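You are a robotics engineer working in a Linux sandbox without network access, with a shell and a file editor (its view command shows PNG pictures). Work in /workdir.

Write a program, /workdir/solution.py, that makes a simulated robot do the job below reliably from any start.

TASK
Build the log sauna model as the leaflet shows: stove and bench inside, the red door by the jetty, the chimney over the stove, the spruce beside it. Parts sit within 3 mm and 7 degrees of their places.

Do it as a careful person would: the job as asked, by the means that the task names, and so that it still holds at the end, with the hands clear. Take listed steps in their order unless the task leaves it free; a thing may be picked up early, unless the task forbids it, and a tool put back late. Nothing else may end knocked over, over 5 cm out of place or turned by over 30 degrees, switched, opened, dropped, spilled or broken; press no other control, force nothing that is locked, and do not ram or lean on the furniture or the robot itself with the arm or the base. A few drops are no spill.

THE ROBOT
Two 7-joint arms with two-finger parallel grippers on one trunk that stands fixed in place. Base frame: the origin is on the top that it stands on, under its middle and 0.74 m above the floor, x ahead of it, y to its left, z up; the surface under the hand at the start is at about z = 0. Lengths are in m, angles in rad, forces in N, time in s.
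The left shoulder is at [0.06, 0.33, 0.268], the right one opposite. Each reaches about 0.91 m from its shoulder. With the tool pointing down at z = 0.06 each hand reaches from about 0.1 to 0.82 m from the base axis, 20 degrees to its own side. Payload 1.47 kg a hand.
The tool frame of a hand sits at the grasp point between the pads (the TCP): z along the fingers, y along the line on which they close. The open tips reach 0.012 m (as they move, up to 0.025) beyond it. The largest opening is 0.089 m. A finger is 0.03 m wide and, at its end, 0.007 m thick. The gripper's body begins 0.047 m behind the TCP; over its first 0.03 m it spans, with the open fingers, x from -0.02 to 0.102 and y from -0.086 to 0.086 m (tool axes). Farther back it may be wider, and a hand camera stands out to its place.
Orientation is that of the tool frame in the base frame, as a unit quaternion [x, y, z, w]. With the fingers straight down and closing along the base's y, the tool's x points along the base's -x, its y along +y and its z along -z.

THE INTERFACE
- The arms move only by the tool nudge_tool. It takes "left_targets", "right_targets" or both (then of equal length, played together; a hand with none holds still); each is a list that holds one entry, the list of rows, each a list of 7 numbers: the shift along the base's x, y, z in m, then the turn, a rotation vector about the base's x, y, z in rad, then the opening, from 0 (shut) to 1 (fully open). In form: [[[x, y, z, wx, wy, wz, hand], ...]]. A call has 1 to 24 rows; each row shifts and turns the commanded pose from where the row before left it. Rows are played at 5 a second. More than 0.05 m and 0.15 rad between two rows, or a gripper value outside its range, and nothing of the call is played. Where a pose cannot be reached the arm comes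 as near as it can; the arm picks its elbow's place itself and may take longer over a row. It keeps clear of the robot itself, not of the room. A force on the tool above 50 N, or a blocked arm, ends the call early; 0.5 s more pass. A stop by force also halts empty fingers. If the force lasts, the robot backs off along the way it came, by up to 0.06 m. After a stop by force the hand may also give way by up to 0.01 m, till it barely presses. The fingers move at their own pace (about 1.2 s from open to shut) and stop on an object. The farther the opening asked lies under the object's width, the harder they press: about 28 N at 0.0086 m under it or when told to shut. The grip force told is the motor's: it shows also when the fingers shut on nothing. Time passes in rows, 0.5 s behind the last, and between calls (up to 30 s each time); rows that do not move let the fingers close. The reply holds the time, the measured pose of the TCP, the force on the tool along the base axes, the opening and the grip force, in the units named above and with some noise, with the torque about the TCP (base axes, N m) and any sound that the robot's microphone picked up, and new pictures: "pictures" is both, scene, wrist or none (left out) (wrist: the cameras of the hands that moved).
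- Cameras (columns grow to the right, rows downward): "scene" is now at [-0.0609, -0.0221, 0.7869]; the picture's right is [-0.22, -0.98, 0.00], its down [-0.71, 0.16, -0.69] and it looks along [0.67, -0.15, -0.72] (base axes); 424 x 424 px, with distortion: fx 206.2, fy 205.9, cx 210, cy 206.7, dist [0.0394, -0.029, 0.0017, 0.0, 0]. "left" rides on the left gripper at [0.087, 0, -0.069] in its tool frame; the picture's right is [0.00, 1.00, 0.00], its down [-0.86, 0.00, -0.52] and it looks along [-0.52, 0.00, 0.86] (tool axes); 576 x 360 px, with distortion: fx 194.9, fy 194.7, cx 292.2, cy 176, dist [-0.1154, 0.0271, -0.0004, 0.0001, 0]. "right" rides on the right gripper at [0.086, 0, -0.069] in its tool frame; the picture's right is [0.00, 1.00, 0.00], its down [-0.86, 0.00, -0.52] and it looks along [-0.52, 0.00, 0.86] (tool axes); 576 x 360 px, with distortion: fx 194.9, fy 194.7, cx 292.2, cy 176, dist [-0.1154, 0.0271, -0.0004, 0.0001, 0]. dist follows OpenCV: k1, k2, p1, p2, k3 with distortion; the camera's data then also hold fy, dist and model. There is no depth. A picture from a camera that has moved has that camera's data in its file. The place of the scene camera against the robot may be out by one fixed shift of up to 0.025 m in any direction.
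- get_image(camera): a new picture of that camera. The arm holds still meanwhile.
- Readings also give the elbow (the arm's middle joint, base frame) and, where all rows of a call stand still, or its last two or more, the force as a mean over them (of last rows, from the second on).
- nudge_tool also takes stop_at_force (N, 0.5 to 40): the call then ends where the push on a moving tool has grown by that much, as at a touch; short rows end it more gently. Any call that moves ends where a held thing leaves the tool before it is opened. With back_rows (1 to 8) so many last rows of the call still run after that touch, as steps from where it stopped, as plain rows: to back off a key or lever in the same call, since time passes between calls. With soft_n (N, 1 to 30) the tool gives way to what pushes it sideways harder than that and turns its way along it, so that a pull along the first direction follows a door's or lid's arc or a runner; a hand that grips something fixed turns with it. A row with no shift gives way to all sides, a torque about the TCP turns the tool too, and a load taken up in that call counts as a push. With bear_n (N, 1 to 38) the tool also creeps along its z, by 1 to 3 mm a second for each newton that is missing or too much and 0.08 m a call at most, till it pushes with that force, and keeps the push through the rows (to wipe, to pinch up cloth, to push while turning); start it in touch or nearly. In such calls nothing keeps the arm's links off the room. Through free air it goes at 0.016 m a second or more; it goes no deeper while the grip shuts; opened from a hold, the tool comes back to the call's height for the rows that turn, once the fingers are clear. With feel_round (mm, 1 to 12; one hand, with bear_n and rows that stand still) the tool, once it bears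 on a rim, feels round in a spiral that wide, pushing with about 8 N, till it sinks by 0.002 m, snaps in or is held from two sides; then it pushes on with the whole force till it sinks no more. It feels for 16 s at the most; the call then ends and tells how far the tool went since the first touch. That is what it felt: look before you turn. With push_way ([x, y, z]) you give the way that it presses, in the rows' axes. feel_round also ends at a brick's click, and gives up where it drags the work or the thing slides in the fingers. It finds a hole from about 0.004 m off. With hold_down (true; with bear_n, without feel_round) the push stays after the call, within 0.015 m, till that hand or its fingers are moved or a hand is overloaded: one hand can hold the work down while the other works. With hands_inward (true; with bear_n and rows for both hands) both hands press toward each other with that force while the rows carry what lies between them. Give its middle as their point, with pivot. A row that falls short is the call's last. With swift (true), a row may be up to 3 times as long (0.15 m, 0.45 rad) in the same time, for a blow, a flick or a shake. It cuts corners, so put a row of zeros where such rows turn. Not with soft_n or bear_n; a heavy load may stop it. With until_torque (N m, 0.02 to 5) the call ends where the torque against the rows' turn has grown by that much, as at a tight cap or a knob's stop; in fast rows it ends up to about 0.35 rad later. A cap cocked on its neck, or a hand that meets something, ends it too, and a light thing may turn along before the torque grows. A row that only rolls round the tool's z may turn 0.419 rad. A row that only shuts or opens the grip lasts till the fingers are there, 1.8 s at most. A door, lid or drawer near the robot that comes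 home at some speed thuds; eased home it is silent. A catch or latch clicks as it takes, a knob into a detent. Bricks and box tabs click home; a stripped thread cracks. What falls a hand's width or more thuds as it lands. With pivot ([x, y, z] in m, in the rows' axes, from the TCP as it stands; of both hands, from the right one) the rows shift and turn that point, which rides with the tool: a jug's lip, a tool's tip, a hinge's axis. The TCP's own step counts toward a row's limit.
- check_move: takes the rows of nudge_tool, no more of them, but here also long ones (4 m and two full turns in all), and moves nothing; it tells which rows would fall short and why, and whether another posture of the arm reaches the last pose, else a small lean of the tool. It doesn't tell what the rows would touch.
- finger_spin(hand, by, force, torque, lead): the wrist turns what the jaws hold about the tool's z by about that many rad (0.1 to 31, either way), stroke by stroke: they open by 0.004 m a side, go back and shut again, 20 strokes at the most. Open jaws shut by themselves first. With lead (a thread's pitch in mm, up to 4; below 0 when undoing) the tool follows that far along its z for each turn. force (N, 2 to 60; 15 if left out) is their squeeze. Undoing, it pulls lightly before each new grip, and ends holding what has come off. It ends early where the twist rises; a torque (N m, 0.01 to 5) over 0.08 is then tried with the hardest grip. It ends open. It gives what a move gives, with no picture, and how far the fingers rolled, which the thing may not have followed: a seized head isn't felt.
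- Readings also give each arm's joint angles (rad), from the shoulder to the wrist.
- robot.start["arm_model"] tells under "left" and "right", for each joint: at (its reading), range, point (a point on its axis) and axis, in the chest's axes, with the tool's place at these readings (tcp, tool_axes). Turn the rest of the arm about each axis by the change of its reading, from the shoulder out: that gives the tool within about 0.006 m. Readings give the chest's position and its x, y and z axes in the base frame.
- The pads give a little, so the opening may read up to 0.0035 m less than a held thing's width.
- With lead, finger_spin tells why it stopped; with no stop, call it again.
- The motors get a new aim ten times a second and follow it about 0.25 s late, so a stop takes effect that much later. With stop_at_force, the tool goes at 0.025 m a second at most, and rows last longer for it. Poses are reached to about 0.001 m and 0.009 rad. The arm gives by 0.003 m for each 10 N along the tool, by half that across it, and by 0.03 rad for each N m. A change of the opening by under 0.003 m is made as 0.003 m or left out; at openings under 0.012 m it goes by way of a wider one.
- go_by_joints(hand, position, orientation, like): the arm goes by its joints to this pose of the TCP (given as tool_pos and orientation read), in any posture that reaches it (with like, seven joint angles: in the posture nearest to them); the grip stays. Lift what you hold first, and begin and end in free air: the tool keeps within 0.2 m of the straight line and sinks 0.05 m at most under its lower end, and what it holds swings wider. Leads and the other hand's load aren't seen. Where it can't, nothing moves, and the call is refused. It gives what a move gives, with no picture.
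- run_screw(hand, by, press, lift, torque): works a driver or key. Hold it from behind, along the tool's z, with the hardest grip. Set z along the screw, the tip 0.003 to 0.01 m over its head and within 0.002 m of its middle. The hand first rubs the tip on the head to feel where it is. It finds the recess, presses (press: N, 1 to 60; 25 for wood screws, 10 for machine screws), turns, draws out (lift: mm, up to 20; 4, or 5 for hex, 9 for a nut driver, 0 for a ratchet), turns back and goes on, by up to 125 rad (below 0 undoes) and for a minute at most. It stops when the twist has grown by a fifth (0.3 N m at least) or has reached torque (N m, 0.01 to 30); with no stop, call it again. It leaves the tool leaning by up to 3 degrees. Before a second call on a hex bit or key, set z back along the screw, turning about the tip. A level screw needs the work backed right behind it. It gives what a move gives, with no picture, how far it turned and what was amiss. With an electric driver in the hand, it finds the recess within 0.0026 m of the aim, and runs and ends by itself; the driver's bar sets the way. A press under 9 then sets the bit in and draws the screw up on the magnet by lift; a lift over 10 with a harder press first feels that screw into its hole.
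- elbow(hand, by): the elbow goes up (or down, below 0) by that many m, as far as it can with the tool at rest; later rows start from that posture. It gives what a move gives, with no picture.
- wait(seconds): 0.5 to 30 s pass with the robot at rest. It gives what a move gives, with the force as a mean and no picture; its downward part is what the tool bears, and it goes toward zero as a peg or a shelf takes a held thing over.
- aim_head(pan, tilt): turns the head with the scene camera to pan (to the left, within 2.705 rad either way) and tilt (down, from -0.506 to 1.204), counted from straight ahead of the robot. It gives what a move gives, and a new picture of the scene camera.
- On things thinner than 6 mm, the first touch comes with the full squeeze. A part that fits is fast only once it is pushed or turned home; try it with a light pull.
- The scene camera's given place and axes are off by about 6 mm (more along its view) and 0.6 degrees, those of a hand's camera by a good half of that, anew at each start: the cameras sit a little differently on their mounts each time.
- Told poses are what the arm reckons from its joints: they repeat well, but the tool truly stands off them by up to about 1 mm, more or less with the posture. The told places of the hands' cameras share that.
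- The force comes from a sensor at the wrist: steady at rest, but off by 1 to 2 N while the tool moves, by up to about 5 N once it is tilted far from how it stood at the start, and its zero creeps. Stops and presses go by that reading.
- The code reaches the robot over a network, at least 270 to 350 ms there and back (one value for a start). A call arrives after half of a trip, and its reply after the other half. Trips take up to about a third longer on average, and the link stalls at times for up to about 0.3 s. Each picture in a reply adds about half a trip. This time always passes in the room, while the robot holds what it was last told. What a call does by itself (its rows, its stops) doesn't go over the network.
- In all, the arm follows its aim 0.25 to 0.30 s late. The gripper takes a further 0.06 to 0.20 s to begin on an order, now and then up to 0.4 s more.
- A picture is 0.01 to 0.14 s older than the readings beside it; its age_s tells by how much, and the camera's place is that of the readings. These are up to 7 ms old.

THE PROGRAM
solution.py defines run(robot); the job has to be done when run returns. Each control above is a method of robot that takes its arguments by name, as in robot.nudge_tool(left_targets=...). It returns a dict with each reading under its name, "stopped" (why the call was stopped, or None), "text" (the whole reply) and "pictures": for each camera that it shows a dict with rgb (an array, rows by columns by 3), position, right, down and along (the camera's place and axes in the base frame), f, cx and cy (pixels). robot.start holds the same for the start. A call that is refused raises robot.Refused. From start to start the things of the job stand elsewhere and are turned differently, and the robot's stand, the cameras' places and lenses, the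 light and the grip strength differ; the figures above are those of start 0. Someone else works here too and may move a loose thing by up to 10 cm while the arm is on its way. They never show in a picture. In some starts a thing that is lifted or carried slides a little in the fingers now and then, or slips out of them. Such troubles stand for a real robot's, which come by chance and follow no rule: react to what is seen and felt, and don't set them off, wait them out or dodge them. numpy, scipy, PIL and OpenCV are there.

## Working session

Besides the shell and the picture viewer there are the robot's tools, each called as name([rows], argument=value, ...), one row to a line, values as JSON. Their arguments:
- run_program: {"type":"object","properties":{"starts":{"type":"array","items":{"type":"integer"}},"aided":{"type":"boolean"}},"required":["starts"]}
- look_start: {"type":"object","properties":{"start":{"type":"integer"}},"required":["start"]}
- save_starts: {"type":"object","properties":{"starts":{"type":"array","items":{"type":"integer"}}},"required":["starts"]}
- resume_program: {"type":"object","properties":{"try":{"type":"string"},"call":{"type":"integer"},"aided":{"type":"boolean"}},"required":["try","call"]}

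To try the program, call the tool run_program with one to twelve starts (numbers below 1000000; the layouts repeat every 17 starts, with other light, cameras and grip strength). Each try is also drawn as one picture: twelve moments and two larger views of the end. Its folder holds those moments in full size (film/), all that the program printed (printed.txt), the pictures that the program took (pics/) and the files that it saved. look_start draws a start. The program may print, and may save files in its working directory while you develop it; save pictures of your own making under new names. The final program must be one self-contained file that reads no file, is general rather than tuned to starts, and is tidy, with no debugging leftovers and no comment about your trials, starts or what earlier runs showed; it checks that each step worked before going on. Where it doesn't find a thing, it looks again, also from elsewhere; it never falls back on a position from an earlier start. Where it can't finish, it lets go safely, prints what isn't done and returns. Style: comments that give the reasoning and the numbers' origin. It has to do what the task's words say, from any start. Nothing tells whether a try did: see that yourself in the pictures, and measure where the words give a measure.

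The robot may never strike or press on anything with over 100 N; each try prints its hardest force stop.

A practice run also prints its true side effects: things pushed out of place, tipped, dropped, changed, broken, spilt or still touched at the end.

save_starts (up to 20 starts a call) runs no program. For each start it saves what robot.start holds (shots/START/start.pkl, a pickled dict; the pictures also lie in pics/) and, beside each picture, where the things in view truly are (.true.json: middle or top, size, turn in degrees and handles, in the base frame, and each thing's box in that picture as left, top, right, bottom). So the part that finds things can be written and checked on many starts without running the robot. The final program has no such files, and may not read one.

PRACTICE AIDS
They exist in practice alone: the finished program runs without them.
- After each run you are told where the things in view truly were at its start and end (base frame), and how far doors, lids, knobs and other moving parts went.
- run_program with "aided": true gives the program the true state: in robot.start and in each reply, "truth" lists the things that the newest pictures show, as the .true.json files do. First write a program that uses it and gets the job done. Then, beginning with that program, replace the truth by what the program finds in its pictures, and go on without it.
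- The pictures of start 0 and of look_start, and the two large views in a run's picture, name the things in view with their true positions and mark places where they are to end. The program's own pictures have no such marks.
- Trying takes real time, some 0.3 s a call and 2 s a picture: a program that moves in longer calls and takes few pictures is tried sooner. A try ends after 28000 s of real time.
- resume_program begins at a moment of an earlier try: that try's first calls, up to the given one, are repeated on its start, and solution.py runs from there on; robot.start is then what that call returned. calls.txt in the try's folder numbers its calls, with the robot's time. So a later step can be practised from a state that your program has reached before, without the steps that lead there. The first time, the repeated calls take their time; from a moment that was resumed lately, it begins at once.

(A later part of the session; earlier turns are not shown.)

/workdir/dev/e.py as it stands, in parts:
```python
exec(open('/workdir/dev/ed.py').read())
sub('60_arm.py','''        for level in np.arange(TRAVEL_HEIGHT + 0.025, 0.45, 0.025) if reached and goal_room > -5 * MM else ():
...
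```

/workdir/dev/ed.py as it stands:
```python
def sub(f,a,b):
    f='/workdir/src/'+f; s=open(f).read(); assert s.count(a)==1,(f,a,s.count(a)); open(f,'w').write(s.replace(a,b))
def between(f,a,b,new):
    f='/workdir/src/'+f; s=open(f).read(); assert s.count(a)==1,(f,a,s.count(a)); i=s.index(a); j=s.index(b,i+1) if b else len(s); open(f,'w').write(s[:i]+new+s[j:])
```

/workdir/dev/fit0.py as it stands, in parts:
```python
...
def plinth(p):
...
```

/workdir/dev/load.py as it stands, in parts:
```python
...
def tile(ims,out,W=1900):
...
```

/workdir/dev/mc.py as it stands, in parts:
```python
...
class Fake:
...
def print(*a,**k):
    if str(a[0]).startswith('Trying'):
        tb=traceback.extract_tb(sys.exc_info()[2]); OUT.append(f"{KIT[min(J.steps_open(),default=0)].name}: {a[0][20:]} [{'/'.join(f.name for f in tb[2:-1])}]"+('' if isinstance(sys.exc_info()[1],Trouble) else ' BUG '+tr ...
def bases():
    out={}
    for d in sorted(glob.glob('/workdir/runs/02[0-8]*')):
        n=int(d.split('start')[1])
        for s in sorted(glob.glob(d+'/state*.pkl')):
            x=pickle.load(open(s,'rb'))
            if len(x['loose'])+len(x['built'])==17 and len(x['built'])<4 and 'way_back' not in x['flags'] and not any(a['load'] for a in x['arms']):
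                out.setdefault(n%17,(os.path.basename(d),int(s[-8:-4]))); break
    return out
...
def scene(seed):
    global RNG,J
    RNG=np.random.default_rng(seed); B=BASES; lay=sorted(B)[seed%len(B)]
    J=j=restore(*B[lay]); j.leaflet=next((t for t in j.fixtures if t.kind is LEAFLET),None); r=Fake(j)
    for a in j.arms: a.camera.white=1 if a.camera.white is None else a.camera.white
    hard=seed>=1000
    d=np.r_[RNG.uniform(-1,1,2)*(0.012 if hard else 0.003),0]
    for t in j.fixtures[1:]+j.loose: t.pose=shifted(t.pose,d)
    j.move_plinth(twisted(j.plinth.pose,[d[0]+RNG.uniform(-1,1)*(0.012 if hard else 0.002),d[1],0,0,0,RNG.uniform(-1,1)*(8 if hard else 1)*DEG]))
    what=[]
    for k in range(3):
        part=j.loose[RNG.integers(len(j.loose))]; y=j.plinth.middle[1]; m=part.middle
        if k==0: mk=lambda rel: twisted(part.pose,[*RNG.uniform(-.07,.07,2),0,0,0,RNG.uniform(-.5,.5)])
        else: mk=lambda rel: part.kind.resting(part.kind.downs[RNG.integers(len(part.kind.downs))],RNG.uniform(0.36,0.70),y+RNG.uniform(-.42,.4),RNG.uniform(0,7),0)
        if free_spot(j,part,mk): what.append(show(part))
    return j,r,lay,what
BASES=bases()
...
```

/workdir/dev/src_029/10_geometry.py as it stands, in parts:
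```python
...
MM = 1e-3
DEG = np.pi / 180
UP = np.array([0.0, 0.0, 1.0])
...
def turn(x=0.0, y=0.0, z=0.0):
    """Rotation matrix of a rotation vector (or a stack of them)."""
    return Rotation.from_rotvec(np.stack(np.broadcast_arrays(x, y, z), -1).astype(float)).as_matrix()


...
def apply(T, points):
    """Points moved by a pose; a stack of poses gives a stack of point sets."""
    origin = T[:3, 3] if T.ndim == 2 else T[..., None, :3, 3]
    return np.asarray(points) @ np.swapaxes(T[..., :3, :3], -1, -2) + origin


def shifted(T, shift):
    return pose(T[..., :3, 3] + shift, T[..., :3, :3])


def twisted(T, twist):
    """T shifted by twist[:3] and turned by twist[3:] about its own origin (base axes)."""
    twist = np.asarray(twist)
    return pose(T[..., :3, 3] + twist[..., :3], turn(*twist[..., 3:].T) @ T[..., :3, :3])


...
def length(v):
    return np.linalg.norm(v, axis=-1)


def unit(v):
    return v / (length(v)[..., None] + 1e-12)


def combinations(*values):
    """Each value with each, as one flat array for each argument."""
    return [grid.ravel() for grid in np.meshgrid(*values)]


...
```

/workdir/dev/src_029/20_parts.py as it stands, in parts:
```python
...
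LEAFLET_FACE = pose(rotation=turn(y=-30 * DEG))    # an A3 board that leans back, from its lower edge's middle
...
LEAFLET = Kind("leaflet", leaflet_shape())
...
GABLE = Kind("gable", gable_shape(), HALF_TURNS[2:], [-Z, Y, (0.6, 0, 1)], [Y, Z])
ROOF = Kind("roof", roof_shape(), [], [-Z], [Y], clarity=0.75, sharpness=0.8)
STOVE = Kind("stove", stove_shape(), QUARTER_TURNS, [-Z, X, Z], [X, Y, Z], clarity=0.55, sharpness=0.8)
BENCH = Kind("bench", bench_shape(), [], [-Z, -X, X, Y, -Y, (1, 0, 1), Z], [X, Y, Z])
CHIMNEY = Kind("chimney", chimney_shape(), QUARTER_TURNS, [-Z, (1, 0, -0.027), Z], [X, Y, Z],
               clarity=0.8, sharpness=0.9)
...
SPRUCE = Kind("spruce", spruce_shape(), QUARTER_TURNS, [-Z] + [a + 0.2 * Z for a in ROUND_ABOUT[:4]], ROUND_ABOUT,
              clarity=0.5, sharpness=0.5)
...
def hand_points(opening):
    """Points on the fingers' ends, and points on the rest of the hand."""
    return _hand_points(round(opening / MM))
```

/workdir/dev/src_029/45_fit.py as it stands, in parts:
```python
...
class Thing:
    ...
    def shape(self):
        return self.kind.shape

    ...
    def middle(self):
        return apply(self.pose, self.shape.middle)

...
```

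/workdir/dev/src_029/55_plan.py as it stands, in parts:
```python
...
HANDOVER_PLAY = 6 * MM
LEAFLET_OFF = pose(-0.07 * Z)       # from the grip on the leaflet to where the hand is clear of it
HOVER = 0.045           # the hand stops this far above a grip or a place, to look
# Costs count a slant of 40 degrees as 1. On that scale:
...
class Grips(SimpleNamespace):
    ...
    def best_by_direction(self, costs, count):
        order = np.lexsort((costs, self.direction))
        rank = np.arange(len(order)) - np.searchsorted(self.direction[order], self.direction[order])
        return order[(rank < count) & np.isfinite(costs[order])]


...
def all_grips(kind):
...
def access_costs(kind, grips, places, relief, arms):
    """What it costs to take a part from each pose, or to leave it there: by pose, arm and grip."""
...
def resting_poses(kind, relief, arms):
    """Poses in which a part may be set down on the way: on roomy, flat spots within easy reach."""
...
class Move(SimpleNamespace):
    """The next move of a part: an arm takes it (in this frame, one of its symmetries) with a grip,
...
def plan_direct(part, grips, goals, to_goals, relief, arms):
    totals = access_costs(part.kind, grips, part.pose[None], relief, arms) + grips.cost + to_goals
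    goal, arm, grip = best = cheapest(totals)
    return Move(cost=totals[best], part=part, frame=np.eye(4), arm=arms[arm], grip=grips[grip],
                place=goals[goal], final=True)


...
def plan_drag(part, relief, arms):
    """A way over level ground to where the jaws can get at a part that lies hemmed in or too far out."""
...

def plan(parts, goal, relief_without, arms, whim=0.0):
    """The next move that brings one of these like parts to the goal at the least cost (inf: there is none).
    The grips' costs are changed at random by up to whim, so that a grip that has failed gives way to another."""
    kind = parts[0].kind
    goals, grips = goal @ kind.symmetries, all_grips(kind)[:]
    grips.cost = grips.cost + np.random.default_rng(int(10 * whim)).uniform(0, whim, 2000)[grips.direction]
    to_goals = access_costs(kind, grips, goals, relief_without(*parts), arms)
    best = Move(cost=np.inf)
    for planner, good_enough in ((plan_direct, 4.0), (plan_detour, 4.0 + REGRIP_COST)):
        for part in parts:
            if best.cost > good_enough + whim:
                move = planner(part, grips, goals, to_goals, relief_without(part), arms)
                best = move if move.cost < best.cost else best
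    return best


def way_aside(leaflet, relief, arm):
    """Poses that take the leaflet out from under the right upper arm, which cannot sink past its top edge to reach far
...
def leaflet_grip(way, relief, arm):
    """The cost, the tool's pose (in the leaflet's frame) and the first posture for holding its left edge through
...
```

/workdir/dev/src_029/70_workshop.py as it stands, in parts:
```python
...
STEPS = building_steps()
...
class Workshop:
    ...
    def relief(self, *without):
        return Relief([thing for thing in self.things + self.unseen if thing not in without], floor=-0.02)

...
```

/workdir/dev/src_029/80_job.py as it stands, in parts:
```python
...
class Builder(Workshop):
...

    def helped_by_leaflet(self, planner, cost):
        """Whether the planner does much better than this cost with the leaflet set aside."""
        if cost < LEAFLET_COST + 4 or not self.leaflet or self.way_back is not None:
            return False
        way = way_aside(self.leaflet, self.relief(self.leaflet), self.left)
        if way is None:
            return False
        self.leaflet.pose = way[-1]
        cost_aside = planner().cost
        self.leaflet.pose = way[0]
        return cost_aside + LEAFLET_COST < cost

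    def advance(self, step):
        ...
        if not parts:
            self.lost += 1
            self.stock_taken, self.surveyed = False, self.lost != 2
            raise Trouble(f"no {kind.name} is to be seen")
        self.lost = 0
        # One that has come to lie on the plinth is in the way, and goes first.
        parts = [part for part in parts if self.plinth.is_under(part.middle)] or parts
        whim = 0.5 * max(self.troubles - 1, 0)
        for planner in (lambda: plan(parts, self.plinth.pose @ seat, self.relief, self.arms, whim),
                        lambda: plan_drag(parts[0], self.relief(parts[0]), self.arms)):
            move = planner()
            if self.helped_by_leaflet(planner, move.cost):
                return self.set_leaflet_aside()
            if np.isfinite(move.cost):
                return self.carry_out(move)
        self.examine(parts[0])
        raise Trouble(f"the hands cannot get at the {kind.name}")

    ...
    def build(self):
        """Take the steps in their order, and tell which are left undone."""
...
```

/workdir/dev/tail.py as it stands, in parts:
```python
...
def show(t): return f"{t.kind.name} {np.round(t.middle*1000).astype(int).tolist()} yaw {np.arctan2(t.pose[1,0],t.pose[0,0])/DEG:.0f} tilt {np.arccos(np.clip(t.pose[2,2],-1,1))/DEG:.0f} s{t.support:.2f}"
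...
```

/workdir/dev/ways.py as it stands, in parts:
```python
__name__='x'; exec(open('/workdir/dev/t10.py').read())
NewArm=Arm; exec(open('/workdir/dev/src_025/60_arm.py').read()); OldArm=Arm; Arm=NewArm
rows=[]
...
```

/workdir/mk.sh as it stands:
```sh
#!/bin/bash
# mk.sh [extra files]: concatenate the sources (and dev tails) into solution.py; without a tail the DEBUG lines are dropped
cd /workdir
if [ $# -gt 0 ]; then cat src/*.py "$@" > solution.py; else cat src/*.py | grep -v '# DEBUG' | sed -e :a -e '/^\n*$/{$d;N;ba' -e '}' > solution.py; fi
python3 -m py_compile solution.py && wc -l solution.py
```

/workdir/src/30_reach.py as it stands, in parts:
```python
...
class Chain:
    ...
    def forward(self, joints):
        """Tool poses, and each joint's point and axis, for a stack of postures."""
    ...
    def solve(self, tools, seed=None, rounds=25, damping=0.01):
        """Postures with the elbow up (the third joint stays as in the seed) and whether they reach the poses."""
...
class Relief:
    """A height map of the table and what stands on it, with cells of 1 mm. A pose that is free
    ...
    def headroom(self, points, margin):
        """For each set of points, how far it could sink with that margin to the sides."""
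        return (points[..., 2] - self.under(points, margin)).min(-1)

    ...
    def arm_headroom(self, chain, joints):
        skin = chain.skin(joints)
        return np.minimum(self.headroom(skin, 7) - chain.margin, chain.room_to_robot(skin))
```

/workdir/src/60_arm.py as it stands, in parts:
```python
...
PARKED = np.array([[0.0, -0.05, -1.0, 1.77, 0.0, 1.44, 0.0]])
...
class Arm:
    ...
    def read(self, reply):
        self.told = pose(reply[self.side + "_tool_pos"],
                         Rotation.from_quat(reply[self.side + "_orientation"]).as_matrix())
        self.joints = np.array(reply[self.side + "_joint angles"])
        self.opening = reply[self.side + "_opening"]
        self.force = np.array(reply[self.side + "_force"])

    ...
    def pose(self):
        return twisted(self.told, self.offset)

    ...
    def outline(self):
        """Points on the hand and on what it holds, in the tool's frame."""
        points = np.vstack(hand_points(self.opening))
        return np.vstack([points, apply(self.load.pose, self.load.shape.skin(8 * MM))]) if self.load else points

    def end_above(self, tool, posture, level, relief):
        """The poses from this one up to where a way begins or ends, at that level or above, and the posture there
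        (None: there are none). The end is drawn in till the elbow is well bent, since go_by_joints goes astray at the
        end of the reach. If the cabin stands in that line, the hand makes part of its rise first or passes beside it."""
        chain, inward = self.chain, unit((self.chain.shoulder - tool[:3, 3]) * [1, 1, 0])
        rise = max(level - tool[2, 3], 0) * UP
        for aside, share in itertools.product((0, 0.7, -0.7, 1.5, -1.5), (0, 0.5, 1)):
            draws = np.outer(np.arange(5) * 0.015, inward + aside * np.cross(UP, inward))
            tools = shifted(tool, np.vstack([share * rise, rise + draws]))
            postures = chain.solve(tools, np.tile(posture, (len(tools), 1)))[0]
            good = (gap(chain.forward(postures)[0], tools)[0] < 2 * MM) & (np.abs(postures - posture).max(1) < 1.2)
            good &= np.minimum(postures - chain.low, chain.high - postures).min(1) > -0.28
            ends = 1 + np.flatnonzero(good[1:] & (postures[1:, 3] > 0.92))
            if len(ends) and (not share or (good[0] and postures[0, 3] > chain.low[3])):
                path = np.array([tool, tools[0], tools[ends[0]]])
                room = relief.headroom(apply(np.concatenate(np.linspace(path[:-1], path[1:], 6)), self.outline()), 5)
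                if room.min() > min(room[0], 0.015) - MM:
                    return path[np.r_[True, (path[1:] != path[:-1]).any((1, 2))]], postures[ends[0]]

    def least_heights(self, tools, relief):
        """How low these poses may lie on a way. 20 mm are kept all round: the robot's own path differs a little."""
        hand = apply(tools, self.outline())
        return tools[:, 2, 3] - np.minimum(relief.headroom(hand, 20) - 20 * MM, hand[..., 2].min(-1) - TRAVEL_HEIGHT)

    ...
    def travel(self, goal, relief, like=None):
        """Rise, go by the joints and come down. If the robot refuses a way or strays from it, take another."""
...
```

```bash
cd /workdir && python - <<'E'
s=open('dev/mc.py').read()
s=s.replace(" and 'way_back' not in x['flags']","")
s=s.replace("r=Fake(j)\n","r=Fake(j)\n    if j.way_back is not None: j.leaflet.pose=j.way_back[-1]; j.way_back=None; j.left.travel(j.left.chain.forward(PARKED)[0][0],Relief([]),PARKED)\n")
open('dev/mc.py','w').write(s)
E
export OMP_NUM_THREADS=1; python -c "
import sys; sys.argv=['',0,0]
exec(open('/workdir/dev/mc.py').read()); builtins.print(len(BASES))"; (nohup python dev/mc.py 0 17 > /tmp/mc_a.txt 2>&1 &); (nohup python dev/mc.py 1003 1020 > /tmp/mc_b.txt 2>&1 &) ; sleep 560; cat /tmp/mc_a.txt /tmp/mc_b.txt | cut -c1-900
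```

```text
17
0 lay 0 OK 297 50s  {} []
1 lay 1 OK 338 44s  {} []
2 lay 2 OK 370 60s ['door log [479, -212, 19] yaw 95 tilt 1', 'short log [425, -413, 10] yaw 116 tilt 0', 'short log [361, -120, 7] yaw -91 tilt 90'] {'spruce: there is no clear way for the arm. [carry_out/put/hover/go/travel]': 1} []
3 lay 3 OK 308 41s  {} []
4 lay 4 OK 304 58s  {} []
5 lay 5 OK 303 52s  {} []
6 lay 6 OK 280 48s  {} []
7 lay 7 OK 285 47s  {} []
8 lay 8 OK 326 38s  {} []
9 lay 9 OK 323 55s  {} []
10 lay 10 OK 398 55s  {} []
1003 lay 0 OK 297 47s  {} []
1004 lay 1 OK 354 47s  {} []
1005 lay 2 OK 362 52s  {} []
1006 lay 3 OK 276 30s  {} []
1007 lay 4 OK 418 65s  {} []
1008 lay 5 OK 289 38s  {} []
1009 lay 6 OK 313 42s  {} []
1010 lay 7 OK 272 29s  {} []
1011 lay 8 OK 369 45s  {} []
1012 lay 9 OK 298 50s  {} []
1013 lay 10 OK 370 56s  {} []
1014 lay 11 OK 286 39s  {} []
```

```bash
cd /workdir && cat > dev/t9.py <<'E'
import sys; sys.argv=['',0,0]+sys.argv[1:]
exec(open('/workdir/dev/mc.py').read())
P=builtins.print
o=Arm.way_to
def w(self,goal,relief,like,choice):
    try: return o(self,goal,relief,like,choice)
    except Trouble:
        (planned,), (reached,) = self.chain.solve(goal[None], like)
        start_room, goal_room = relief.arm_headroom(self.chain, np.array([self.joints, planned]))
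        least = self.least_heights(np.array([self.pose, goal]), relief) + 5 * MM
        P(self.side,self.pose[:3,3],self.joints,goal[:3,3],goal[:3,2],planned,reached,start_room,goal_room,least)
        for level in np.arange(least.min(), 0.45, 0.075):
            start = self.end_above(self.pose, self.joints, max(level, least[0]), relief)
            end = self.end_above(goal, planned, max(level, least[1]), relief)
            if start and end:
                way=np.linspace(start[1], end[1], 40); tools=self.chain.forward(way)[0]
                P(round(level,3),end[0][:,:3,3],relief.arm_headroom(self.chain, way).min().round(3),way[:,3].min().round(2),(tools[:, 2, 3] - self.least_heights(tools, relief)).min().round(3))
            else: P(level,bool(start),bool(end))
        pickle.dump((goal,planned,self.outline(),relief.height,least),open('/tmp/nw.pkl','wb'))
        sys.exit()
Arm.way_to=w
j,r,lay,what=scene(int(sys.argv[3])); j.surveyed=False; j.build()
E
OMP_NUM_THREADS=1 python dev/t9.py 2; sleep 120; tail -n +12 /tmp/mc_a.txt | cut -c1-700; tail -n +13 /tmp/mc_b.txt | cut -c1-700
```

```text
right [ 0.395 -0.159  0.098] [ 0.523  0.07   0.     2.333 -0.119  0.983 -0.315] [ 0.689 -0.44   0.103] [-0.249  0.07  -0.966] [-0.173  1.022 -0.023  0.814  0.042  1.566  0.081] True 0.1709887683391571 0.1677747368812561 [0.135 0.201]
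0.1352643130388425 True False
0.21 [[ 0.689 -0.44   0.103]
 [ 0.689 -0.44   0.157]
 [ 0.65  -0.401  0.21 ]] 0.171 1.03 -0.014
0.28526431303884253 True False
0.36026431303884254 True False
0.43526431303884255 True False
11 lay 11 OK 285 38s  {} []
12 lay 12 OK 464 101s  {} []
13 lay 13 OK 302 44s  {} []
1015 lay 12 OK 464 92s  {} []
1016 lay 13 OK 268 41s  {} []
1017 lay 14 OK 264 27s  {} []
1018 lay 15 OK 390 63s  {} []
```

```bash
cd /workdir && python - <<'E'
exec(open('/workdir/dev/ed.py').read())
sub('60_arm.py','''        rise = max(level - tool[2, 3], 0) * UP
        for aside, share in itertools.product((0, 0.7, -0.7, 1.5, -1.5), (0, 0.5, 1)):
            draws = np.outer(np.arange(5) * 0.015, inward + aside * np.cross(UP, inward))
            tools = shifted(tool, np.vstack([share * rise, rise + draws]))
''','''        rise = max(level - tool[2, 3], 0)
        for aside, first in itertools.product((0, 0.7, -0.7, 1.5, -1.5), (0, 0.03, 0.06)):
            draws = np.outer(np.arange(8) * 0.015, inward + aside * np.cross(UP, inward))
            tools = shifted(tool, np.vstack([min(first, rise) * UP, rise * UP + draws]))
''')
sub('60_arm.py','if len(ends) and (not share or (good[0] and postures[0, 3] > chain.low[3])):','if len(ends) and (not first or (good[0] and postures[0, 3] > chain.low[3])):')
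sub('60_arm.py','np.linspace(path[:-1], path[1:], 6)','np.linspace(path[:-1], path[1:], 8)')
E
sleep 60; tail -n +15 /tmp/mc_a.txt | cut -c1-700; tail -n +17 /tmp/mc_b.txt | cut -c1-700;  OMP_NUM_THREADS=1 python dev/t9.py 2
```

```text
1019 lay 16 FAIL door log 216 27s ['gable [462, -678, 30] yaw 100 tilt 0', 'door log [448, -71, 10] yaw 162 tilt 0', 'bench [563, -89, 13] yaw -113 tilt 90'] {'door log: no door log is to be seen. []': 4} []
right [ 0.395 -0.159  0.098] [ 0.523  0.07   0.     2.333 -0.119  0.983 -0.315] [ 0.689 -0.44   0.103] [-0.249  0.07  -0.966] [-0.173  1.022 -0.023  0.814  0.042  1.566  0.081] True 0.1709887683391571 0.1677747368812561 [0.135 0.201]
0.1352643130388425 True False
0.21026431303884252 True False
0.28526431303884253 True False
0.36026431303884254 True False
0.43526431303884255 True False
```

```bash
cd /workdir && python - <<'E'
exec(open('/workdir/dev/ed.py').read())
between('60_arm.py','    def end_above(','            postures = chain.solve(tools, np.tile(posture','''    def end_above(self, tool, posture, level, relief):
        """The poses from this one up to where a way begins or ends, at that level or above, and the posture there
        (None: there are none). The wrist is drawn in till the elbow is well bent, since go_by_joints goes astray at
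        the end of the reach. If the cabin stands in that line, the hand leans in over it, or passes beside it."""
        chain, inward = self.chain, unit((self.chain.shoulder - tool[:3, 3]) * [1, 1, 0])
        rise, across = np.r_[0, 0, max(level - tool[2, 3], 0), 0, 0, 0], np.cross(UP, inward)
        # Each of these brings the wrist 15 mm nearer to the shoulder.
        draws = [np.r_[0.015 * (inward + aside * across), 0, 0, 0] for aside in (0, 1, -1)]
        draws.insert(1, np.r_[0, 0, 0, 0.06 * across])
        for first, draw in itertools.product((0, 0.03, 0.06), draws):
            tools = twisted(tool, np.vstack([np.minimum(rise, first), rise + np.outer(np.arange(8), draw)]))
''')
E
sed -n '/^def twisted/,/^def twist_b/p' src/10_geometry.py; cat /tmp/mc_a.txt | tail -n +15 | cut -c1-700; pgrep -fa mc.py;  OMP_NUM_THREADS=1 python dev/t9.py 2; grep -h "log \[" runs/025_start50/log.txt runs/027_start67/log.txt | grep -v "take\|confirm\|examine\|short" | head -14
```

```text
def twisted(T, twist):
    """T shifted by twist[:3] and turned by twist[3:] about its own origin (base axes)."""
    twist = np.asarray(twist)
    return pose(T[..., :3, 3] + twist[..., :3], turn(*twist[..., 3:].T) @ T[..., :3, :3])


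def twist_between(A, B):
14 lay 14 FAIL bench 171 188s ['door log [667, -205, 19] yaw 88 tilt 1', 'short log [426, -540, 10] yaw -133 tilt 0', 'gable [388, -363, 18] yaw -48 tilt 149'] {'bench: the hands cannot get at the bench. []': 16} []
[34 275s]      long log [624, -216, 18] yaw 90 tilt 0 s0.77 -0.68
[34 275s]      long log [536, -216, 18] yaw 90 tilt 0 s0.73 -0.67
[34 275s]      long log [449, -216, 18] yaw 90 tilt 0 s0.72 -0.53
[34 275s]      door log [580, -216, 18] yaw 90 tilt 0 s0.62 0.64
[34 275s]      door log [492, -216, 18] yaw 90 tilt 1 s0.60 0.52
[34 275s]      long log [605, -697, 18] yaw 90 tilt 0 s0.56 -0.65
[337 1605s]      long log [624, -216, 18] yaw 90 tilt 0 s0.78 -0.74
[337 1605s]      long log [536, -216, 19] yaw 90 tilt 0 s0.75 -0.68
[337 1605s]      long log [449, -216, 19] yaw 90 tilt 0 s0.72 -0.51
[337 1605s]      door log [580, -216, 19] yaw 90 tilt 0 s0.66 0.66
[337 1605s]      door log [492, -216, 18] yaw 90 tilt 1 s0.63 0.54
[337 1605s]      long log [605, -697, 18] yaw 90 tilt 0 s0.58 -0.67
[34 319s]      long log [624, -214, 18] yaw 90 tilt 0 s0.80 -0.81
[34 319s]      long log [536, -214, 18] yaw 90 tilt 0 s0.74 -0.72
```

```bash
cd /workdir && cat > dev/t8.py <<'E'
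import sys; sys.argv=['',0,0]+sys.argv[1:]
exec(open('/workdir/dev/mc.py').read())
P=builtins.print
j,r,lay,what=scene(14)
P(BASES[14],show(j.leaflet),[show(t) for t in j.loose if t.kind in(BENCH,STOVE,ROOF,CHIMNEY,SPRUCE)],[t.kind.name for t in j.built])
lf=j.leaflet; end = apply(lf.pose, [0, 0.211, 0]); P(end)
swung = pose(end, turn(z=-10 * DEG)) @ pose([0, -0.211, 0]); along = turn(z=-3 * DEG) @ lf.pose[:3, 1]
for y in (-0.525,-0.5,-0.475):
    way = np.array([lf.pose, swung, shifted(swung, min(y - end[1], 0) * along)])
    P(y,leaflet_grip(way,j.relief(lf),j.left)[0],leaflet_grip(way,Relief([]),j.left)[0])
way=way_aside(lf,j.relief(lf),j.left)
b=[t for t in j.loose if t.kind is BENCH]
for place in [lf.pose]+([way[-1]] if way is not None else []):
    lf.pose=place
    P(plan(b,j.plinth.pose@STEPS[1][1],j.relief,j.arms).cost,plan_drag(b[0],j.relief(b[0]),j.arms).cost)
E
OMP_NUM_THREADS=1 python dev/t8.py; cat /tmp/mc_a.txt | tail -n +16 | cut -c1-700; grep -n "leaflet\|take.*bench\|drag" runs/025_start48/log.txt runs/028_start65/log.txt | grep -v " \. " | cut -c1-200 | head -24
```

```text
('024_start48', 84) leaflet [259, -451, 130] yaw 3 tilt 0 ['bench [685, -835, 25] yaw 18 tilt 0', 'chimney [408, -260, 29] yaw 1 tilt 0', 'roof [494, -876, 38] yaw 92 tilt 0', 'spruce [408, -175, 41] yaw 2 tilt 0'] ['stove']
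[ 0.331 -0.236  0.   ]
-0.525 inf 3.8505887745421887
-0.5 inf 3.27031085503878
-0.475 inf 3.0098149603339763
inf inf
15 lay 15 OK 351 60s  {} []
16 lay 16 FAIL door log 221 22s ['long log [644, -230, 18] yaw 91 tilt 0', 'gable [686, -422, 7] yaw 69 tilt 90', 'long log [398, -74, 7] yaw -141 tilt 90'] {'door log: no door log is to be seen. []': 4} []
runs/025_start48/log.txt:55:[34 235s]      leaflet [256, -451, 130] yaw 3 tilt 0 s0.50 0
runs/025_start48/log.txt:161:[89 388s]    leaflet leaflet [256, -449, 130] yaw 3 tilt 0 s0.50
runs/025_start48/log.txt:162:[89 388s]    slide_leaflet to leaflet [209, -718, 130] yaw -10 tilt 0 s0.00
runs/025_start48/log.txt:187:[108 437s]    leaflet leaflet [203, -718, 130] yaw -10 tilt 0 s0.50
runs/025_start48/log.txt:189:[108 437s]    take right bench [682, -834, 25] yaw 17 tilt 0 s0.78 cost 5.4 final True handover False slant [30, 30] grip [-6.  4. 52.] w 14
runs/025_start48/log.txt:856:[572 1586s]    leaflet leaflet [203, -718, 130] yaw -10 tilt 0 s0.50
runs/025_start48/log.txt:857:[572 1586s]    slide_leaflet to leaflet [256, -449, 130] yaw 3 tilt 0 s0.00
runs/025_start48/log.txt:882:[591 1650s]    leaflet leaflet [251, -450, 130] yaw 2 tilt 0 s0.50
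runs/025_start48/log.txt:883:[591 1650s]    leaflet back 6 1.1
runs/028_start65/log.txt:55:[34 302s]      leaflet [255, -452, 130] yaw 3 tilt 0 s0.38 0
runs/028_start65/log.txt:182:[100 505s]    leaflet leaflet [256, -450, 130] yaw 3 tilt 0 s0.38
runs/028_start65/log.txt:183:[100 505s]    slide_leaflet to leaflet [209, -718, 130] yaw -10 tilt 0 s0.00
runs/028_start65/log.txt:208:[119 555s]    leaflet leaflet [203, -715, 130] yaw -11 tilt 0 s0.38
runs/028_start65/log.txt:210:[119 555s]    take right bench [681, -834, 25] yaw 17 tilt 0 s0.77 cost 5.4 final True handover False slant [30, 30] grip [-6.  4. 52.] w 14
runs/028_start65/log.txt:885:[557 1572s]      leaflet [206, -718, 130] yaw -10 tilt 0 s0.42 0
runs/028_start65/log.txt:1333:[842 2269s]    leaflet leaflet [202, -714, 130] yaw -12 tilt 0 s0.42
runs/028_start65/log.txt:1334:[842 2269s]    slide_leaflet to leaflet [256, -450, 130] yaw 3 tilt 0 s0.00
runs/028_start65/log.txt:1360:[862 2324s]    leaflet leaflet [243, -452, 130] yaw 1 tilt 0 s0.42
runs/028_start65/log.txt:1361:[862 2324s]    leaflet back 14 1.9
```

```bash
cd /workdir && cat > dev/t8.py <<'E'
import sys; sys.argv=['',0,0]+sys.argv[1:]
exec(open('/workdir/dev/mc.py').read())
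P=builtins.print
j,r,lay,what=scene(14)
lf=j.leaflet; end = apply(lf.pose, [0, 0.211, 0])
swung = pose(end, turn(z=-10 * DEG)) @ pose([0, -0.211, 0]); along = turn(z=-3 * DEG) @ lf.pose[:3, 1]
way = np.array([lf.pose, swung, shifted(swung, min(-0.5 - end[1], 0) * along)])
for t in j.loose+[j.plinth]+j.unseen:
    c,tool,q=leaflet_grip(way,j.relief(lf,t),j.left)
    if c<99: P(show(t),c,(way[0]@tool)[:3,3],(way[-1]@tool)[:3,3],(way[0]@tool)[:3,2],(way[0]@tool)[:3,0])
P(LEAFLET.shape.corners.round(3), LEAFLET_FACE)
E
OMP_NUM_THREADS=1 python dev/t8.py; grep -h "did not show where" runs/02[0-8]*/log.txt | awk '{print $7,$8}' | sort | uniq -c; grep -n "leaflet\|LEAFLET" src/20_parts.py
```

```text
obstacle [475, 551, 75] yaw 0 tilt 0 3.27031085503878 [ 0.23  -0.241  0.172] [ 0.23  -0.482  0.172] [ 0.049 -0.999 -0.   ] [ 0.499  0.025 -0.866]
[[-0.005 -0.211  0.001]
 [-0.153 -0.211  0.258]
 [-0.005  0.211  0.001]
 [-0.153  0.211  0.258]
 [-0.001 -0.211  0.003]
 [-0.15  -0.211  0.26 ]
 [-0.001  0.211  0.003]
 [-0.15   0.211  0.26 ]
 [-0.014  0.112  0.024]
 [-0.041  0.112  0.072]
 [-0.014  0.175  0.024]
 [-0.041  0.175  0.072]
 [-0.014  0.112  0.024]
 [-0.041  0.112  0.072]
 [-0.014  0.175  0.024]
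 [-0.041  0.175  0.072]
 [-0.165 -0.211  0.   ]
 [-0.165 -0.211  0.003]
 [-0.165  0.211  0.   ]
 [-0.165  0.211  0.003]
 [-0.002 -0.211  0.   ]
 [-0.002 -0.211  0.003]
 [-0.002  0.211  0.   ]
 [-0.002  0.211  0.003]
 [-0.005 -0.143  0.   ]
 [-0.005 -0.137  0.   ]
 [-0.16  -0.143  0.   ]
 [-0.16  -0.137  0.   ]
 [-0.12  -0.143  0.2  ]
 [-0.12  -0.137  0.2  ]
 [-0.005  0.137  0.   ]
 [-0.005  0.143  0.   ]
 [-0.16   0.137  0.   ]
 [-0.16   0.143  0.   ]
 [-0.12   0.137  0.2  ]
 [-0.12   0.143  0.2  ]] [[ 0.866 -0.    -0.5    0.   ]
 [ 0.     1.    -0.     0.   ]
 [ 0.5    0.     0.866  0.   ]
 [ 0.     0.     0.     1.   ]]
      2 bench did
      2 chimney did
      1 long log
      2 short log
      5 stove did
105:LEAFLET_FACE = pose(rotation=turn(y=-30 * DEG))    # an A3 board that leans back, from its lower edge's middle
108:def leaflet_shape():
110:        return Solid(apply(LEAFLET_FACE, box(back, front, left, right, low, high, colour).corners) / MM, colour)
117:def leaflet_marks():
118:    """Points on the leaflet's twelve pictures, on the paper between them and on its dark plan view."""
120:        return apply(LEAFLET_FACE, MM * np.array([(0, a + i, b + j) for a in across for b in up
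158:LEAFLET = Kind("leaflet", leaflet_shape())
176:    """The leaflet's steps in their order: (kind, its place on the plinth)."""
```

```bash
cd /workdir && cat > dev/t8.py <<'E'
import sys; sys.argv=['',0,0]+sys.argv[1:]
exec(open('/workdir/dev/mc.py').read())
P=builtins.print
def detail(way,relief,arm,U,D,S):
    up_slope, dip, swivel = combinations(U,D,S)
    tools = LEAFLET_FACE @ pose(np.outer(up_slope, Z) + [-0.002, 0.211, 0], turn(x=dip) @ np.transpose([-Z, X, -Y]))
    joints = np.tile([0.9, 0.9, 0, 1.5, 2.3, 0.8, -0.3], (len(tools), 1)); joints[:, 2]=swivel; R=[]
    for stands in (way[0] @ tools @ LEAFLET_OFF, *(way[:, None] @ tools), way[-1] @ tools @ LEAFLET_OFF):
        joints, reaches = arm.chain.solve(stands, joints)
        hand = apply(stands, np.vstack(hand_points(0.05)))
        R.append(np.c_[reaches,relief.headroom(hand, 6)*1000, relief.arm_headroom(arm.chain, joints)*1000,joints[:,3],joints[:,5],np.minimum(joints-arm.chain.low,arm.chain.high-joints)[:,[0,1,2,4,5,6]].min(1)])
    R=np.array(R)
    for k in range(len(tools)): P(up_slope[k],dip[k],swivel[k],R[:,k,0].astype(int),'hand',R[:,k,1].min().round(),'arm',R[:,k,2].round().astype(int),'q4',R[:,k,3].min().round(2),'q6',np.abs(R[:,k,4]).min().round(2),'lim',R[:,k,5].min().round(2))
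j,r,lay,what=scene(14)
lf=j.leaflet; end = apply(lf.pose, [0, 0.211, 0])
swung = pose(end, turn(z=-10 * DEG)) @ pose([0, -0.211, 0]); along = turn(z=-3 * DEG) @ lf.pose[:3, 1]
way = np.array([lf.pose, swung, shifted(swung, min(-0.5 - end[1], 0) * along)])
detail(way,j.relief(lf),j.left,(0.16,0.2,0.23),(0,0.16,0.24),(0,0.35,0.7,1.0))
E
OMP_NUM_THREADS=1 python dev/t8.py
```

```text
0.16 0.0 0.0 [1 1 1 1 1] hand 39.0 arm [-56  61  61  41  60] q4 1.17 q6 0.82 lim 0.06
0.16 0.0 0.35 [1 1 1 1 1] hand 39.0 arm [-53  61  62  47  61] q4 1.13 q6 0.69 lim 0.12
0.16 0.0 0.7 [1 1 1 1 1] hand 39.0 arm [-55  61  61  54  62] q4 1.1 q6 0.53 lim 0.18
0.16 0.0 1.0 [1 1 1 1 1] hand 39.0 arm [-62  60  60  59  60] q4 1.07 q6 0.38 lim 0.24
0.2 0.0 0.0 [1 1 1 1 1] hand 73.0 arm [-23  60  60  27  60] q4 1.26 q6 0.8 lim 0.02
0.2 0.0 0.35 [1 1 1 1 1] hand 73.0 arm [-21  60  60  33  60] q4 1.23 q6 0.67 lim 0.05
0.2 0.0 0.7 [1 1 1 1 1] hand 73.0 arm [-18  61  61  40  61] q4 1.19 q6 0.52 lim 0.09
0.2 0.0 1.0 [1 1 1 1 1] hand 73.0 arm [-20  61  61  47  61] q4 1.15 q6 0.36 lim 0.13
0.23 0.0 0.0 [1 0 1 1 1] hand 99.0 arm [ 2 60 60 17 60] q4 1.32 q6 0.77 lim -0.02
0.23 0.0 0.35 [1 1 1 1 1] hand 99.0 arm [ 3 60 60 22 60] q4 1.28 q6 0.65 lim 0.0
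0.23 0.0 0.7 [1 1 1 1 1] hand 99.0 arm [ 5 60 60 29 60] q4 1.24 q6 0.5 lim 0.03
0.23 0.0 1.0 [1 1 1 1 1] hand 99.0 arm [ 7 61 61 38 62] q4 1.2 q6 0.34 lim 0.05
0.16 0.16 0.0 [1 0 1 1 1] hand 50.0 arm [-9 60 60 16 60] q4 1.16 q6 0.6 lim -0.05
0.16 0.16 0.35 [1 0 1 1 1] hand 50.0 arm [-6 61 61 23 60] q4 1.12 q6 0.47 lim -0.03
0.16 0.16 0.7 [1 0 1 1 1] hand 50.0 arm [-3 61 61 33 61] q4 1.07 q6 0.32 lim -0.02
0.16 0.16 1.0 [1 0 1 1 1] hand 50.0 arm [-8 60 60 45 61] q4 1.01 q6 0.18 lim -0.01
0.2 0.16 0.0 [0 0 1 1 1] hand 84.0 arm [25 60 60  2 51] q4 1.23 q6 0.56 lim -0.1
0.2 0.16 0.35 [0 0 1 1 1] hand 84.0 arm [26 60 60  9 60] q4 1.19 q6 0.44 lim -0.09
0.2 0.16 0.7 [0 0 1 1 1] hand 84.0 arm [27 60 60 20 60] q4 1.14 q6 0.3 lim -0.09
0.2 0.16 1.0 [0 0 1 1 1] hand 84.0 arm [28 61 61 36 62] q4 1.07 q6 0.16 lim -0.09
0.23 0.16 0.0 [0 0 1 1 1] hand 110.0 arm [51 60 60 -6 44] q4 1.28 q6 0.53 lim -0.13
0.23 0.16 0.35 [0 0 1 1 1] hand 110.0 arm [51 60 60 -2 52] q4 1.23 q6 0.42 lim -0.13
0.23 0.16 0.7 [0 0 1 1 1] hand 110.0 arm [50 60 60 10 55] q4 1.18 q6 0.28 lim -0.14
0.23 0.16 1.0 [0 0 1 1 1] hand 110.0 arm [49 60 60 29 55] q4 1.11 q6 0.14 lim -0.15
0.16 0.24 0.0 [0 0 1 1 1] hand 56.0 arm [15 60 60  2 52] q4 1.13 q6 0.48 lim -0.11
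0.16 0.24 0.35 [0 0 1 1 1] hand 56.0 arm [17 60 60  9 58] q4 1.08 q6 0.35 lim -0.11
0.16 0.24 0.7 [0 0 1 1 1] hand 56.0 arm [22 61 61 23 61] q4 1.02 q6 0.21 lim -0.11
0.16 0.24 1.0 [0 0 1 1 1] hand 56.0 arm [18 61 61 43 61] q4 0.94 q6 0.07 lim -0.13
0.2 0.24 0.0 [0 0 1 1 1] hand 91.0 arm [ 55  60  60 -12  43] q4 1.2 q6 0.44 lim -0.16
0.2 0.24 0.35 [0 0 1 1 1] hand 91.0 arm [55 60 60 -5 46] q4 1.15 q6 0.32 lim -0.17
0.2 0.24 0.7 [0 0 1 1 1] hand 91.0 arm [55 60 60 12 56] q4 1.08 q6 0.18 lim -0.18
0.2 0.24 1.0 [0 0 1 1 1] hand 91.0 arm [55 61 61 37 57] q4 0.98 q6 0.04 lim -0.2
0.23 0.24 0.0 [0 0 1 1 1] hand 117.0 arm [ 62  60  61 -20  35] q4 1.23 q6 0.41 lim -0.2
0.23 0.24 0.35 [0 0 1 1 1] hand 117.0 arm [ 61  60  61 -16  39] q4 1.18 q6 0.29 lim -0.21
0.23 0.24 0.7 [0 0 1 1 1] hand 117.0 arm [61 60 60  2 45] q4 1.11 q6 0.16 lim -0.22
0.23 0.24 1.0 [0 0 1 1 1] hand 117.0 arm [56 60 60 25 45] q4 1.0 q6 0.03 lim -0.25
```

```bash
cd /workdir && cat > dev/t8.py <<'E'
import sys; sys.argv=['',0,0]+sys.argv[1:]
exec(open('/workdir/dev/mc.py').read())
P=builtins.print
OFFS=[(0.07,0),(0.055,0),(0.055,0.03),(0.06,0.045),(0.07,0.04)]
for lay in (1,2,4,6,8,10,12,14,15,16):
    j,r,lay,what=scene(lay); lf=j.leaflet; p0=lf.pose; out=[]
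    relief=j.relief(lf)
    for b,u in OFFS:
        LEAFLET_OFF=pose(-b*Z-u*X); cs=[]
        for dx,dy in ((0,0),(0.012,0.015),(-0.012,0.015),(0.012,-0.015),(-0.012,-0.015)):
            lf.pose=shifted(p0,[dx,dy,0]); way=way_aside(lf,relief,j.left)
            if way is None: cs.append(99); continue
            cs.append(max(leaflet_grip(way,relief,j.left)[0],min(leaflet_grip(way[::-1],relief,j.left)[0],98)))
        out.append(f'{cs[0]:.1f}/{max(cs):.1f}')
    P(lay,show(lf),j.plinth.middle[1].round(3),out,flush=True)
E
OMP_NUM_THREADS=1 python dev/t8.py
```

```text
1 leaflet [232, -544, 130] yaw 2 tilt 0 -0.453 ['4.4/5.1', '4.5/5.2', '4.4/4.9', '4.4/4.9', '4.3/4.9']
2 leaflet [252, -539, 130] yaw -2 tilt 0 -0.443 ['3.8/4.1', '3.8/4.1', '3.8/4.2', '3.8/4.2', '3.8/4.1']
4 leaflet [251, -497, 130] yaw -3 tilt 0 -0.46 ['3.9/7.1', '3.9/4.3', '3.9/4.3', '3.9/5.1', '3.8/6.3']
6 leaflet [235, -419, 130] yaw 1 tilt 0 -0.364 ['4.3/5.0', '4.3/5.1', '4.3/4.8', '4.3/4.8', '4.2/4.7']
8 leaflet [247, -550, 130] yaw 0 tilt 0 -0.441 ['3.9/4.4', '3.9/4.4', '3.9/4.3', '4.0/4.3', '3.9/4.3']
10 leaflet [240, -525, 130] yaw 3 tilt 0 -0.487 ['4.1/99.0', '4.2/4.7', '4.2/4.6', '4.3/5.5', '4.1/99.0']
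12 leaflet [229, -540, 130] yaw 3 tilt 0 -0.454 ['4.6/5.3', '4.6/5.3', '4.6/5.1', '4.6/5.6', '4.5/5.5']
14 leaflet [247, -466, 130] yaw 3 tilt 0 -0.458 ['99.0/99.0', '99.0/99.0', '4.9/7.7', '4.8/5.7', '5.4/99.0']
15 leaflet [237, -523, 130] yaw 1 tilt 0 -0.456 ['4.3/4.8', '4.3/4.8', '4.2/4.7', '4.3/4.7', '4.2/4.7']
16 leaflet [245, -508, 130] yaw -1 tilt 0 -0.455 ['4.0/4.4', '4.0/4.5', '3.9/4.4', '3.9/4.4', '3.8/4.3']
```

```bash
cd /workdir && python - <<'E'
exec(open('/workdir/dev/ed.py').read())
sub('55_plan.py','''LEAFLET_OFF = pose(-0.07 * Z)       # from the grip on the leaflet to where the hand is clear of it
''','''# From the grip on the leaflet to where the hand is clear of it: back and up its slope, so that the wrist stays high.
LEAFLET_OFF = pose(-0.06 * Z - 0.045 * X)
''')
s=open('dev/mc.py').read()
s=s.replace("and len(x['built'])<4","and len(x['built'])<4 and sum(t['kind']=='door log' for t in x['loose']+x['built'])==3")
open('dev/mc.py','w').write(s)
E
export OMP_NUM_THREADS=1; (nohup python dev/mc.py 14 60 > /tmp/mc_a.txt 2>&1 &); (nohup python dev/mc.py 1019 1070 > /tmp/mc_b.txt 2>&1 &) ; sleep 570; cat /tmp/mc_a.txt /tmp/mc_b.txt | grep -v "{} \[\]" | cut -c1-700; wc -l /tmp/mc_?.txt
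```

```text
  9 /tmp/mc_a.txt
 10 /tmp/mc_b.txt
 19 total
```

```bash
cd /workdir; pgrep -fa mc.py; cat /tmp/mc_a.txt /tmp/mc_b.txt | grep -v "{} \[\]" | cut -c1-700; wc -l /tmp/mc_?.txt
```

```text
1032 lay 12 OK 460 76s ['long log [595, -233, 19] yaw 88 tilt 0', 'short log [407, -472, 7] yaw -33 tilt 90', 'bench [556, -805, 31] yaw -145 tilt 90'] {'short log: there is no clear way for the arm. [carry_out/take/reach_for/hover/go/travel]': 1} ['short right drag/carry_out 235 [-0.41  1.62 -0.38  0.5   2.84 -1.   -2.08]', 'short right rise/drag 72 [-0.31  1.31 -0.38  0.5   2.8  -0.94 -2.07]', 'short right approach/<lambda> 2 [-0.32  0.77 -0.36  1.58  2.61 -0.14 -2.17]']
  16 /tmp/mc_a.txt
  17 /tmp/mc_b.txt
  33 total
```

```bash
sleep 560; cd /workdir; cat /tmp/mc_a.txt /tmp/mc_b.txt | grep -v "{} \[\]" | cut -c1-700; wc -l /tmp/mc_?.txt
```

```text
1032 lay 12 OK 460 76s ['long log [595, -233, 19] yaw 88 tilt 0', 'short log [407, -472, 7] yaw -33 tilt 90', 'bench [556, -805, 31] yaw -145 tilt 90'] {'short log: there is no clear way for the arm. [carry_out/take/reach_for/hover/go/travel]': 1} ['short right drag/carry_out 235 [-0.41  1.62 -0.38  0.5   2.84 -1.   -2.08]', 'short right rise/drag 72 [-0.31  1.31 -0.38  0.5   2.8  -0.94 -2.07]', 'short right approach/<lambda> 2 [-0.32  0.77 -0.36  1.58  2.61 -0.14 -2.17]']
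1039 lay 2 OK 368 56s ['short log [717, -651, 10] yaw 99 tilt 0', 'gable [559, -48, 22] yaw 32 tilt 0', 'short log [386, -43, 7] yaw 30 tilt 90'] {'spruce: there is no clear way for the arm. [carry_out/put/hover/go/travel]': 1, 'spruce: there is no clear way for the arm. [unload/put/hover/go/travel]': 1} []
1041 lay 4 FAIL stove 142 176s ['door log [489, -215, 19] yaw 96 tilt 0', 'gable [634, -850, 27] yaw 52 tilt 149', 'spruce [574, -63, 12] yaw 144 tilt 101'] {'stove: the hands cannot get at the stove. []': 16} []
  28 /tmp/mc_a.txt
  26 /tmp/mc_b.txt
  54 total
```

```bash
cd /workdir && pkill -f mc.py; cat /tmp/mc_a.txt /tmp/mc_b.txt | grep -v "{} \[\]" | cut -c1-300 | tail -n +4; cat > dev/t8.py <<'E'
import sys; sys.argv=['',0,0]+sys.argv[1:]
exec(open('/workdir/dev/mc.py').read())
P=builtins.print
j,r,lay,what=scene(1041)
lf=j.leaflet
P(show(j.leaflet),[show(t) for t in j.loose if t.kind in(BENCH,STOVE,ROOF,GABLE)],[t.kind.name for t in j.built])
way=way_aside(lf,j.relief(lf),j.left); P(way is None)
b=[t for t in j.loose if t.kind is STOVE]; lf.pose=way[-1]
for other in [None]+sorted((t for t in j.loose if t is not b[0]),key=lambda t:length(t.middle-b[0].middle))[:3]:
    rel=lambda *w: j.relief(other,*w); t0=time.time()
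    P(other and show(other),plan(b,j.plinth.pose@STEPS[0][1],rel,j.arms).cost,plan_drag(b[0],rel(b[0]),j.arms).cost,time.time()-t0)
E
export OMP_NUM_THREADS=1; python dev/t8.py & python dev/t9.py 1039 > /tmp/o9; wait; cat /tmp/o9
```

```text
leaflet [270, -484, 130] yaw -3 tilt 0 ['bench [628, -794, 25] yaw 165 tilt 0', 'gable [478, -678, 30] yaw 90 tilt 0', 'gable [634, -850, 27] yaw 52 tilt 149', 'roof [428, -899, 34] yaw 138 tilt 4', 'stove [675, -949, 11] yaw 113 tilt 90'] []
False
None inf inf 6.076547622680664
gable [634, -850, 27] yaw 52 tilt 149 inf 9.159310199552115 3.74570894241333
bench [628, -794, 25] yaw 165 tilt 0 inf inf 5.573643922805786
roof [428, -899, 34] yaw 138 tilt 4 inf inf 11.343482971191406
right [ 0.403 -0.162  0.1  ] [ 0.508  0.081  0.     2.314 -0.123  0.989 -0.328] [ 0.694 -0.43   0.171] [-0.254  0.048 -0.966] [-0.158  1.149 -0.006  0.5    0.013  1.868  0.028] False 0.17180617153644562 0.16641101241111755 [0.137 0.202]
0.137 [[ 0.694 -0.43   0.171]
 [ 0.694 -0.43   0.202]] 0.171 1.05 0.005
0.212 [[ 0.694 -0.43   0.171]
 [ 0.694 -0.43   0.212]] 0.172 1.03 0.018
0.287 [[ 0.694 -0.43   0.171]
 [ 0.619 -0.418  0.287]] 0.171 0.98 0.061
0.362 [[ 0.694 -0.43   0.171]
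 [ 0.694 -0.43   0.362]] 0.171 1.0 0.184
0.4365498042366332 True False
```

```bash
cd /workdir && python - <<'E'
exec(open('/workdir/dev/ed.py').read())
sub('55_plan.py','''def plan(parts, goal, relief_without, arms, whim=0.0):''','''def plan_clearing(part, relief_without, arms):
    """A move that takes a part out of another one's way to a free spot, upright if that can be."""
    kind, grips, relief = part.kind, all_grips(part.kind), relief_without(part)
    taking = grips.cost + access_costs(kind, grips, part.pose[None], relief, arms).min((0, 1))
    if np.isinf(taking.min()):
        return Move(cost=np.inf)
    grips, rests = grips[grips.best_by_direction(taking, 2)], resting_poses(kind, relief_without(), arms)
    to_rests = access_costs(kind, grips, rests, relief, arms) + 3 * (rests[:, 2, 2, None, None] < 0.9)
    move = plan_direct(part, grips, rests, to_rests, relief, arms)
    move.final = False
    return move


def plan(parts, goal, relief_without, arms, whim=0.0):''')
sub('80_job.py','''        for planner in (lambda: plan(parts, self.plinth.pose @ seat, self.relief, self.arms, whim),
                        lambda: plan_drag(parts[0], self.relief(parts[0]), self.arms)):
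            move = planner()
''','''        planners = [lambda: plan(parts, self.plinth.pose @ seat, self.relief, self.arms, whim),
                    lambda: plan_drag(parts[0], self.relief(parts[0]), self.arms)]
        if parts[0].examined:
            planners += [functools.partial(plan_clearing, other, self.relief, self.arms)
                         for other in self.neighbours(parts[0])]
        for planner in planners:
            move = planner()
''')
sub('80_job.py','''    def helped_by_leaflet(self, planner, cost):''','''    def neighbours(self, part):
        """The three loose parts nearest to this one, as far as the hand's body, 86 mm to each side, could meet them."""
        gaps = {other: length(other.middle - part.middle) - other.shape.radius - part.shape.radius
                for other in self.loose if other is not part}
        return [other for other in sorted(gaps, key=gaps.get)[:3] if gaps[other] < 0.086]

    def helped_by_leaflet(self, planner, cost):''')
E
export OMP_NUM_THREADS=1; python dev/mc.py 1041 1042 | cut -c1-600 & python dev/mc.py 1042 1044 | cut -c1-600; wait; ./mk.sh; awk 'length>120' solution.py
```

```text
1042 lay 5 OK 297 56s  {} []
1043 lay 6 OK 343 57s  {} []
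1041 lay 4 FAIL stove 142 189s ['door log [489, -215, 19] yaw 96 tilt 0', 'gable [634, -850, 27] yaw 52 tilt 149', 'spruce [574, -63, 12] yaw 144 tilt 101'] {'stove: the hands cannot get at the stove. []': 16} []
2603 solution.py
```

```bash
cd /workdir && cat > dev/t8.py <<'E'
import sys; sys.argv=['',0,0]+sys.argv[1:]
exec(open('/workdir/dev/mc.py').read())
P=builtins.print
j,r,lay,what=scene(1041)
lf=j.leaflet
way=way_aside(lf,j.relief(lf),j.left)
b=[t for t in j.loose if t.kind is STOVE]
for p in (lf.pose,way[-1]):
  lf.pose=p
  for o in j.neighbours(b[0]): t0=time.time(); P(show(o),plan_clearing(o,j.relief,j.arms).cost,plan_drag(o,j.relief(o),j.arms).cost,time.time()-t0)
E
export OMP_NUM_THREADS=1; python dev/t8.py
```

```text
gable [634, -850, 27] yaw 52 tilt 149 inf 5.320143688439714 3.461862802505493
gable [634, -850, 27] yaw 52 tilt 149 inf 4.477834638593041 2.7704830169677734
```

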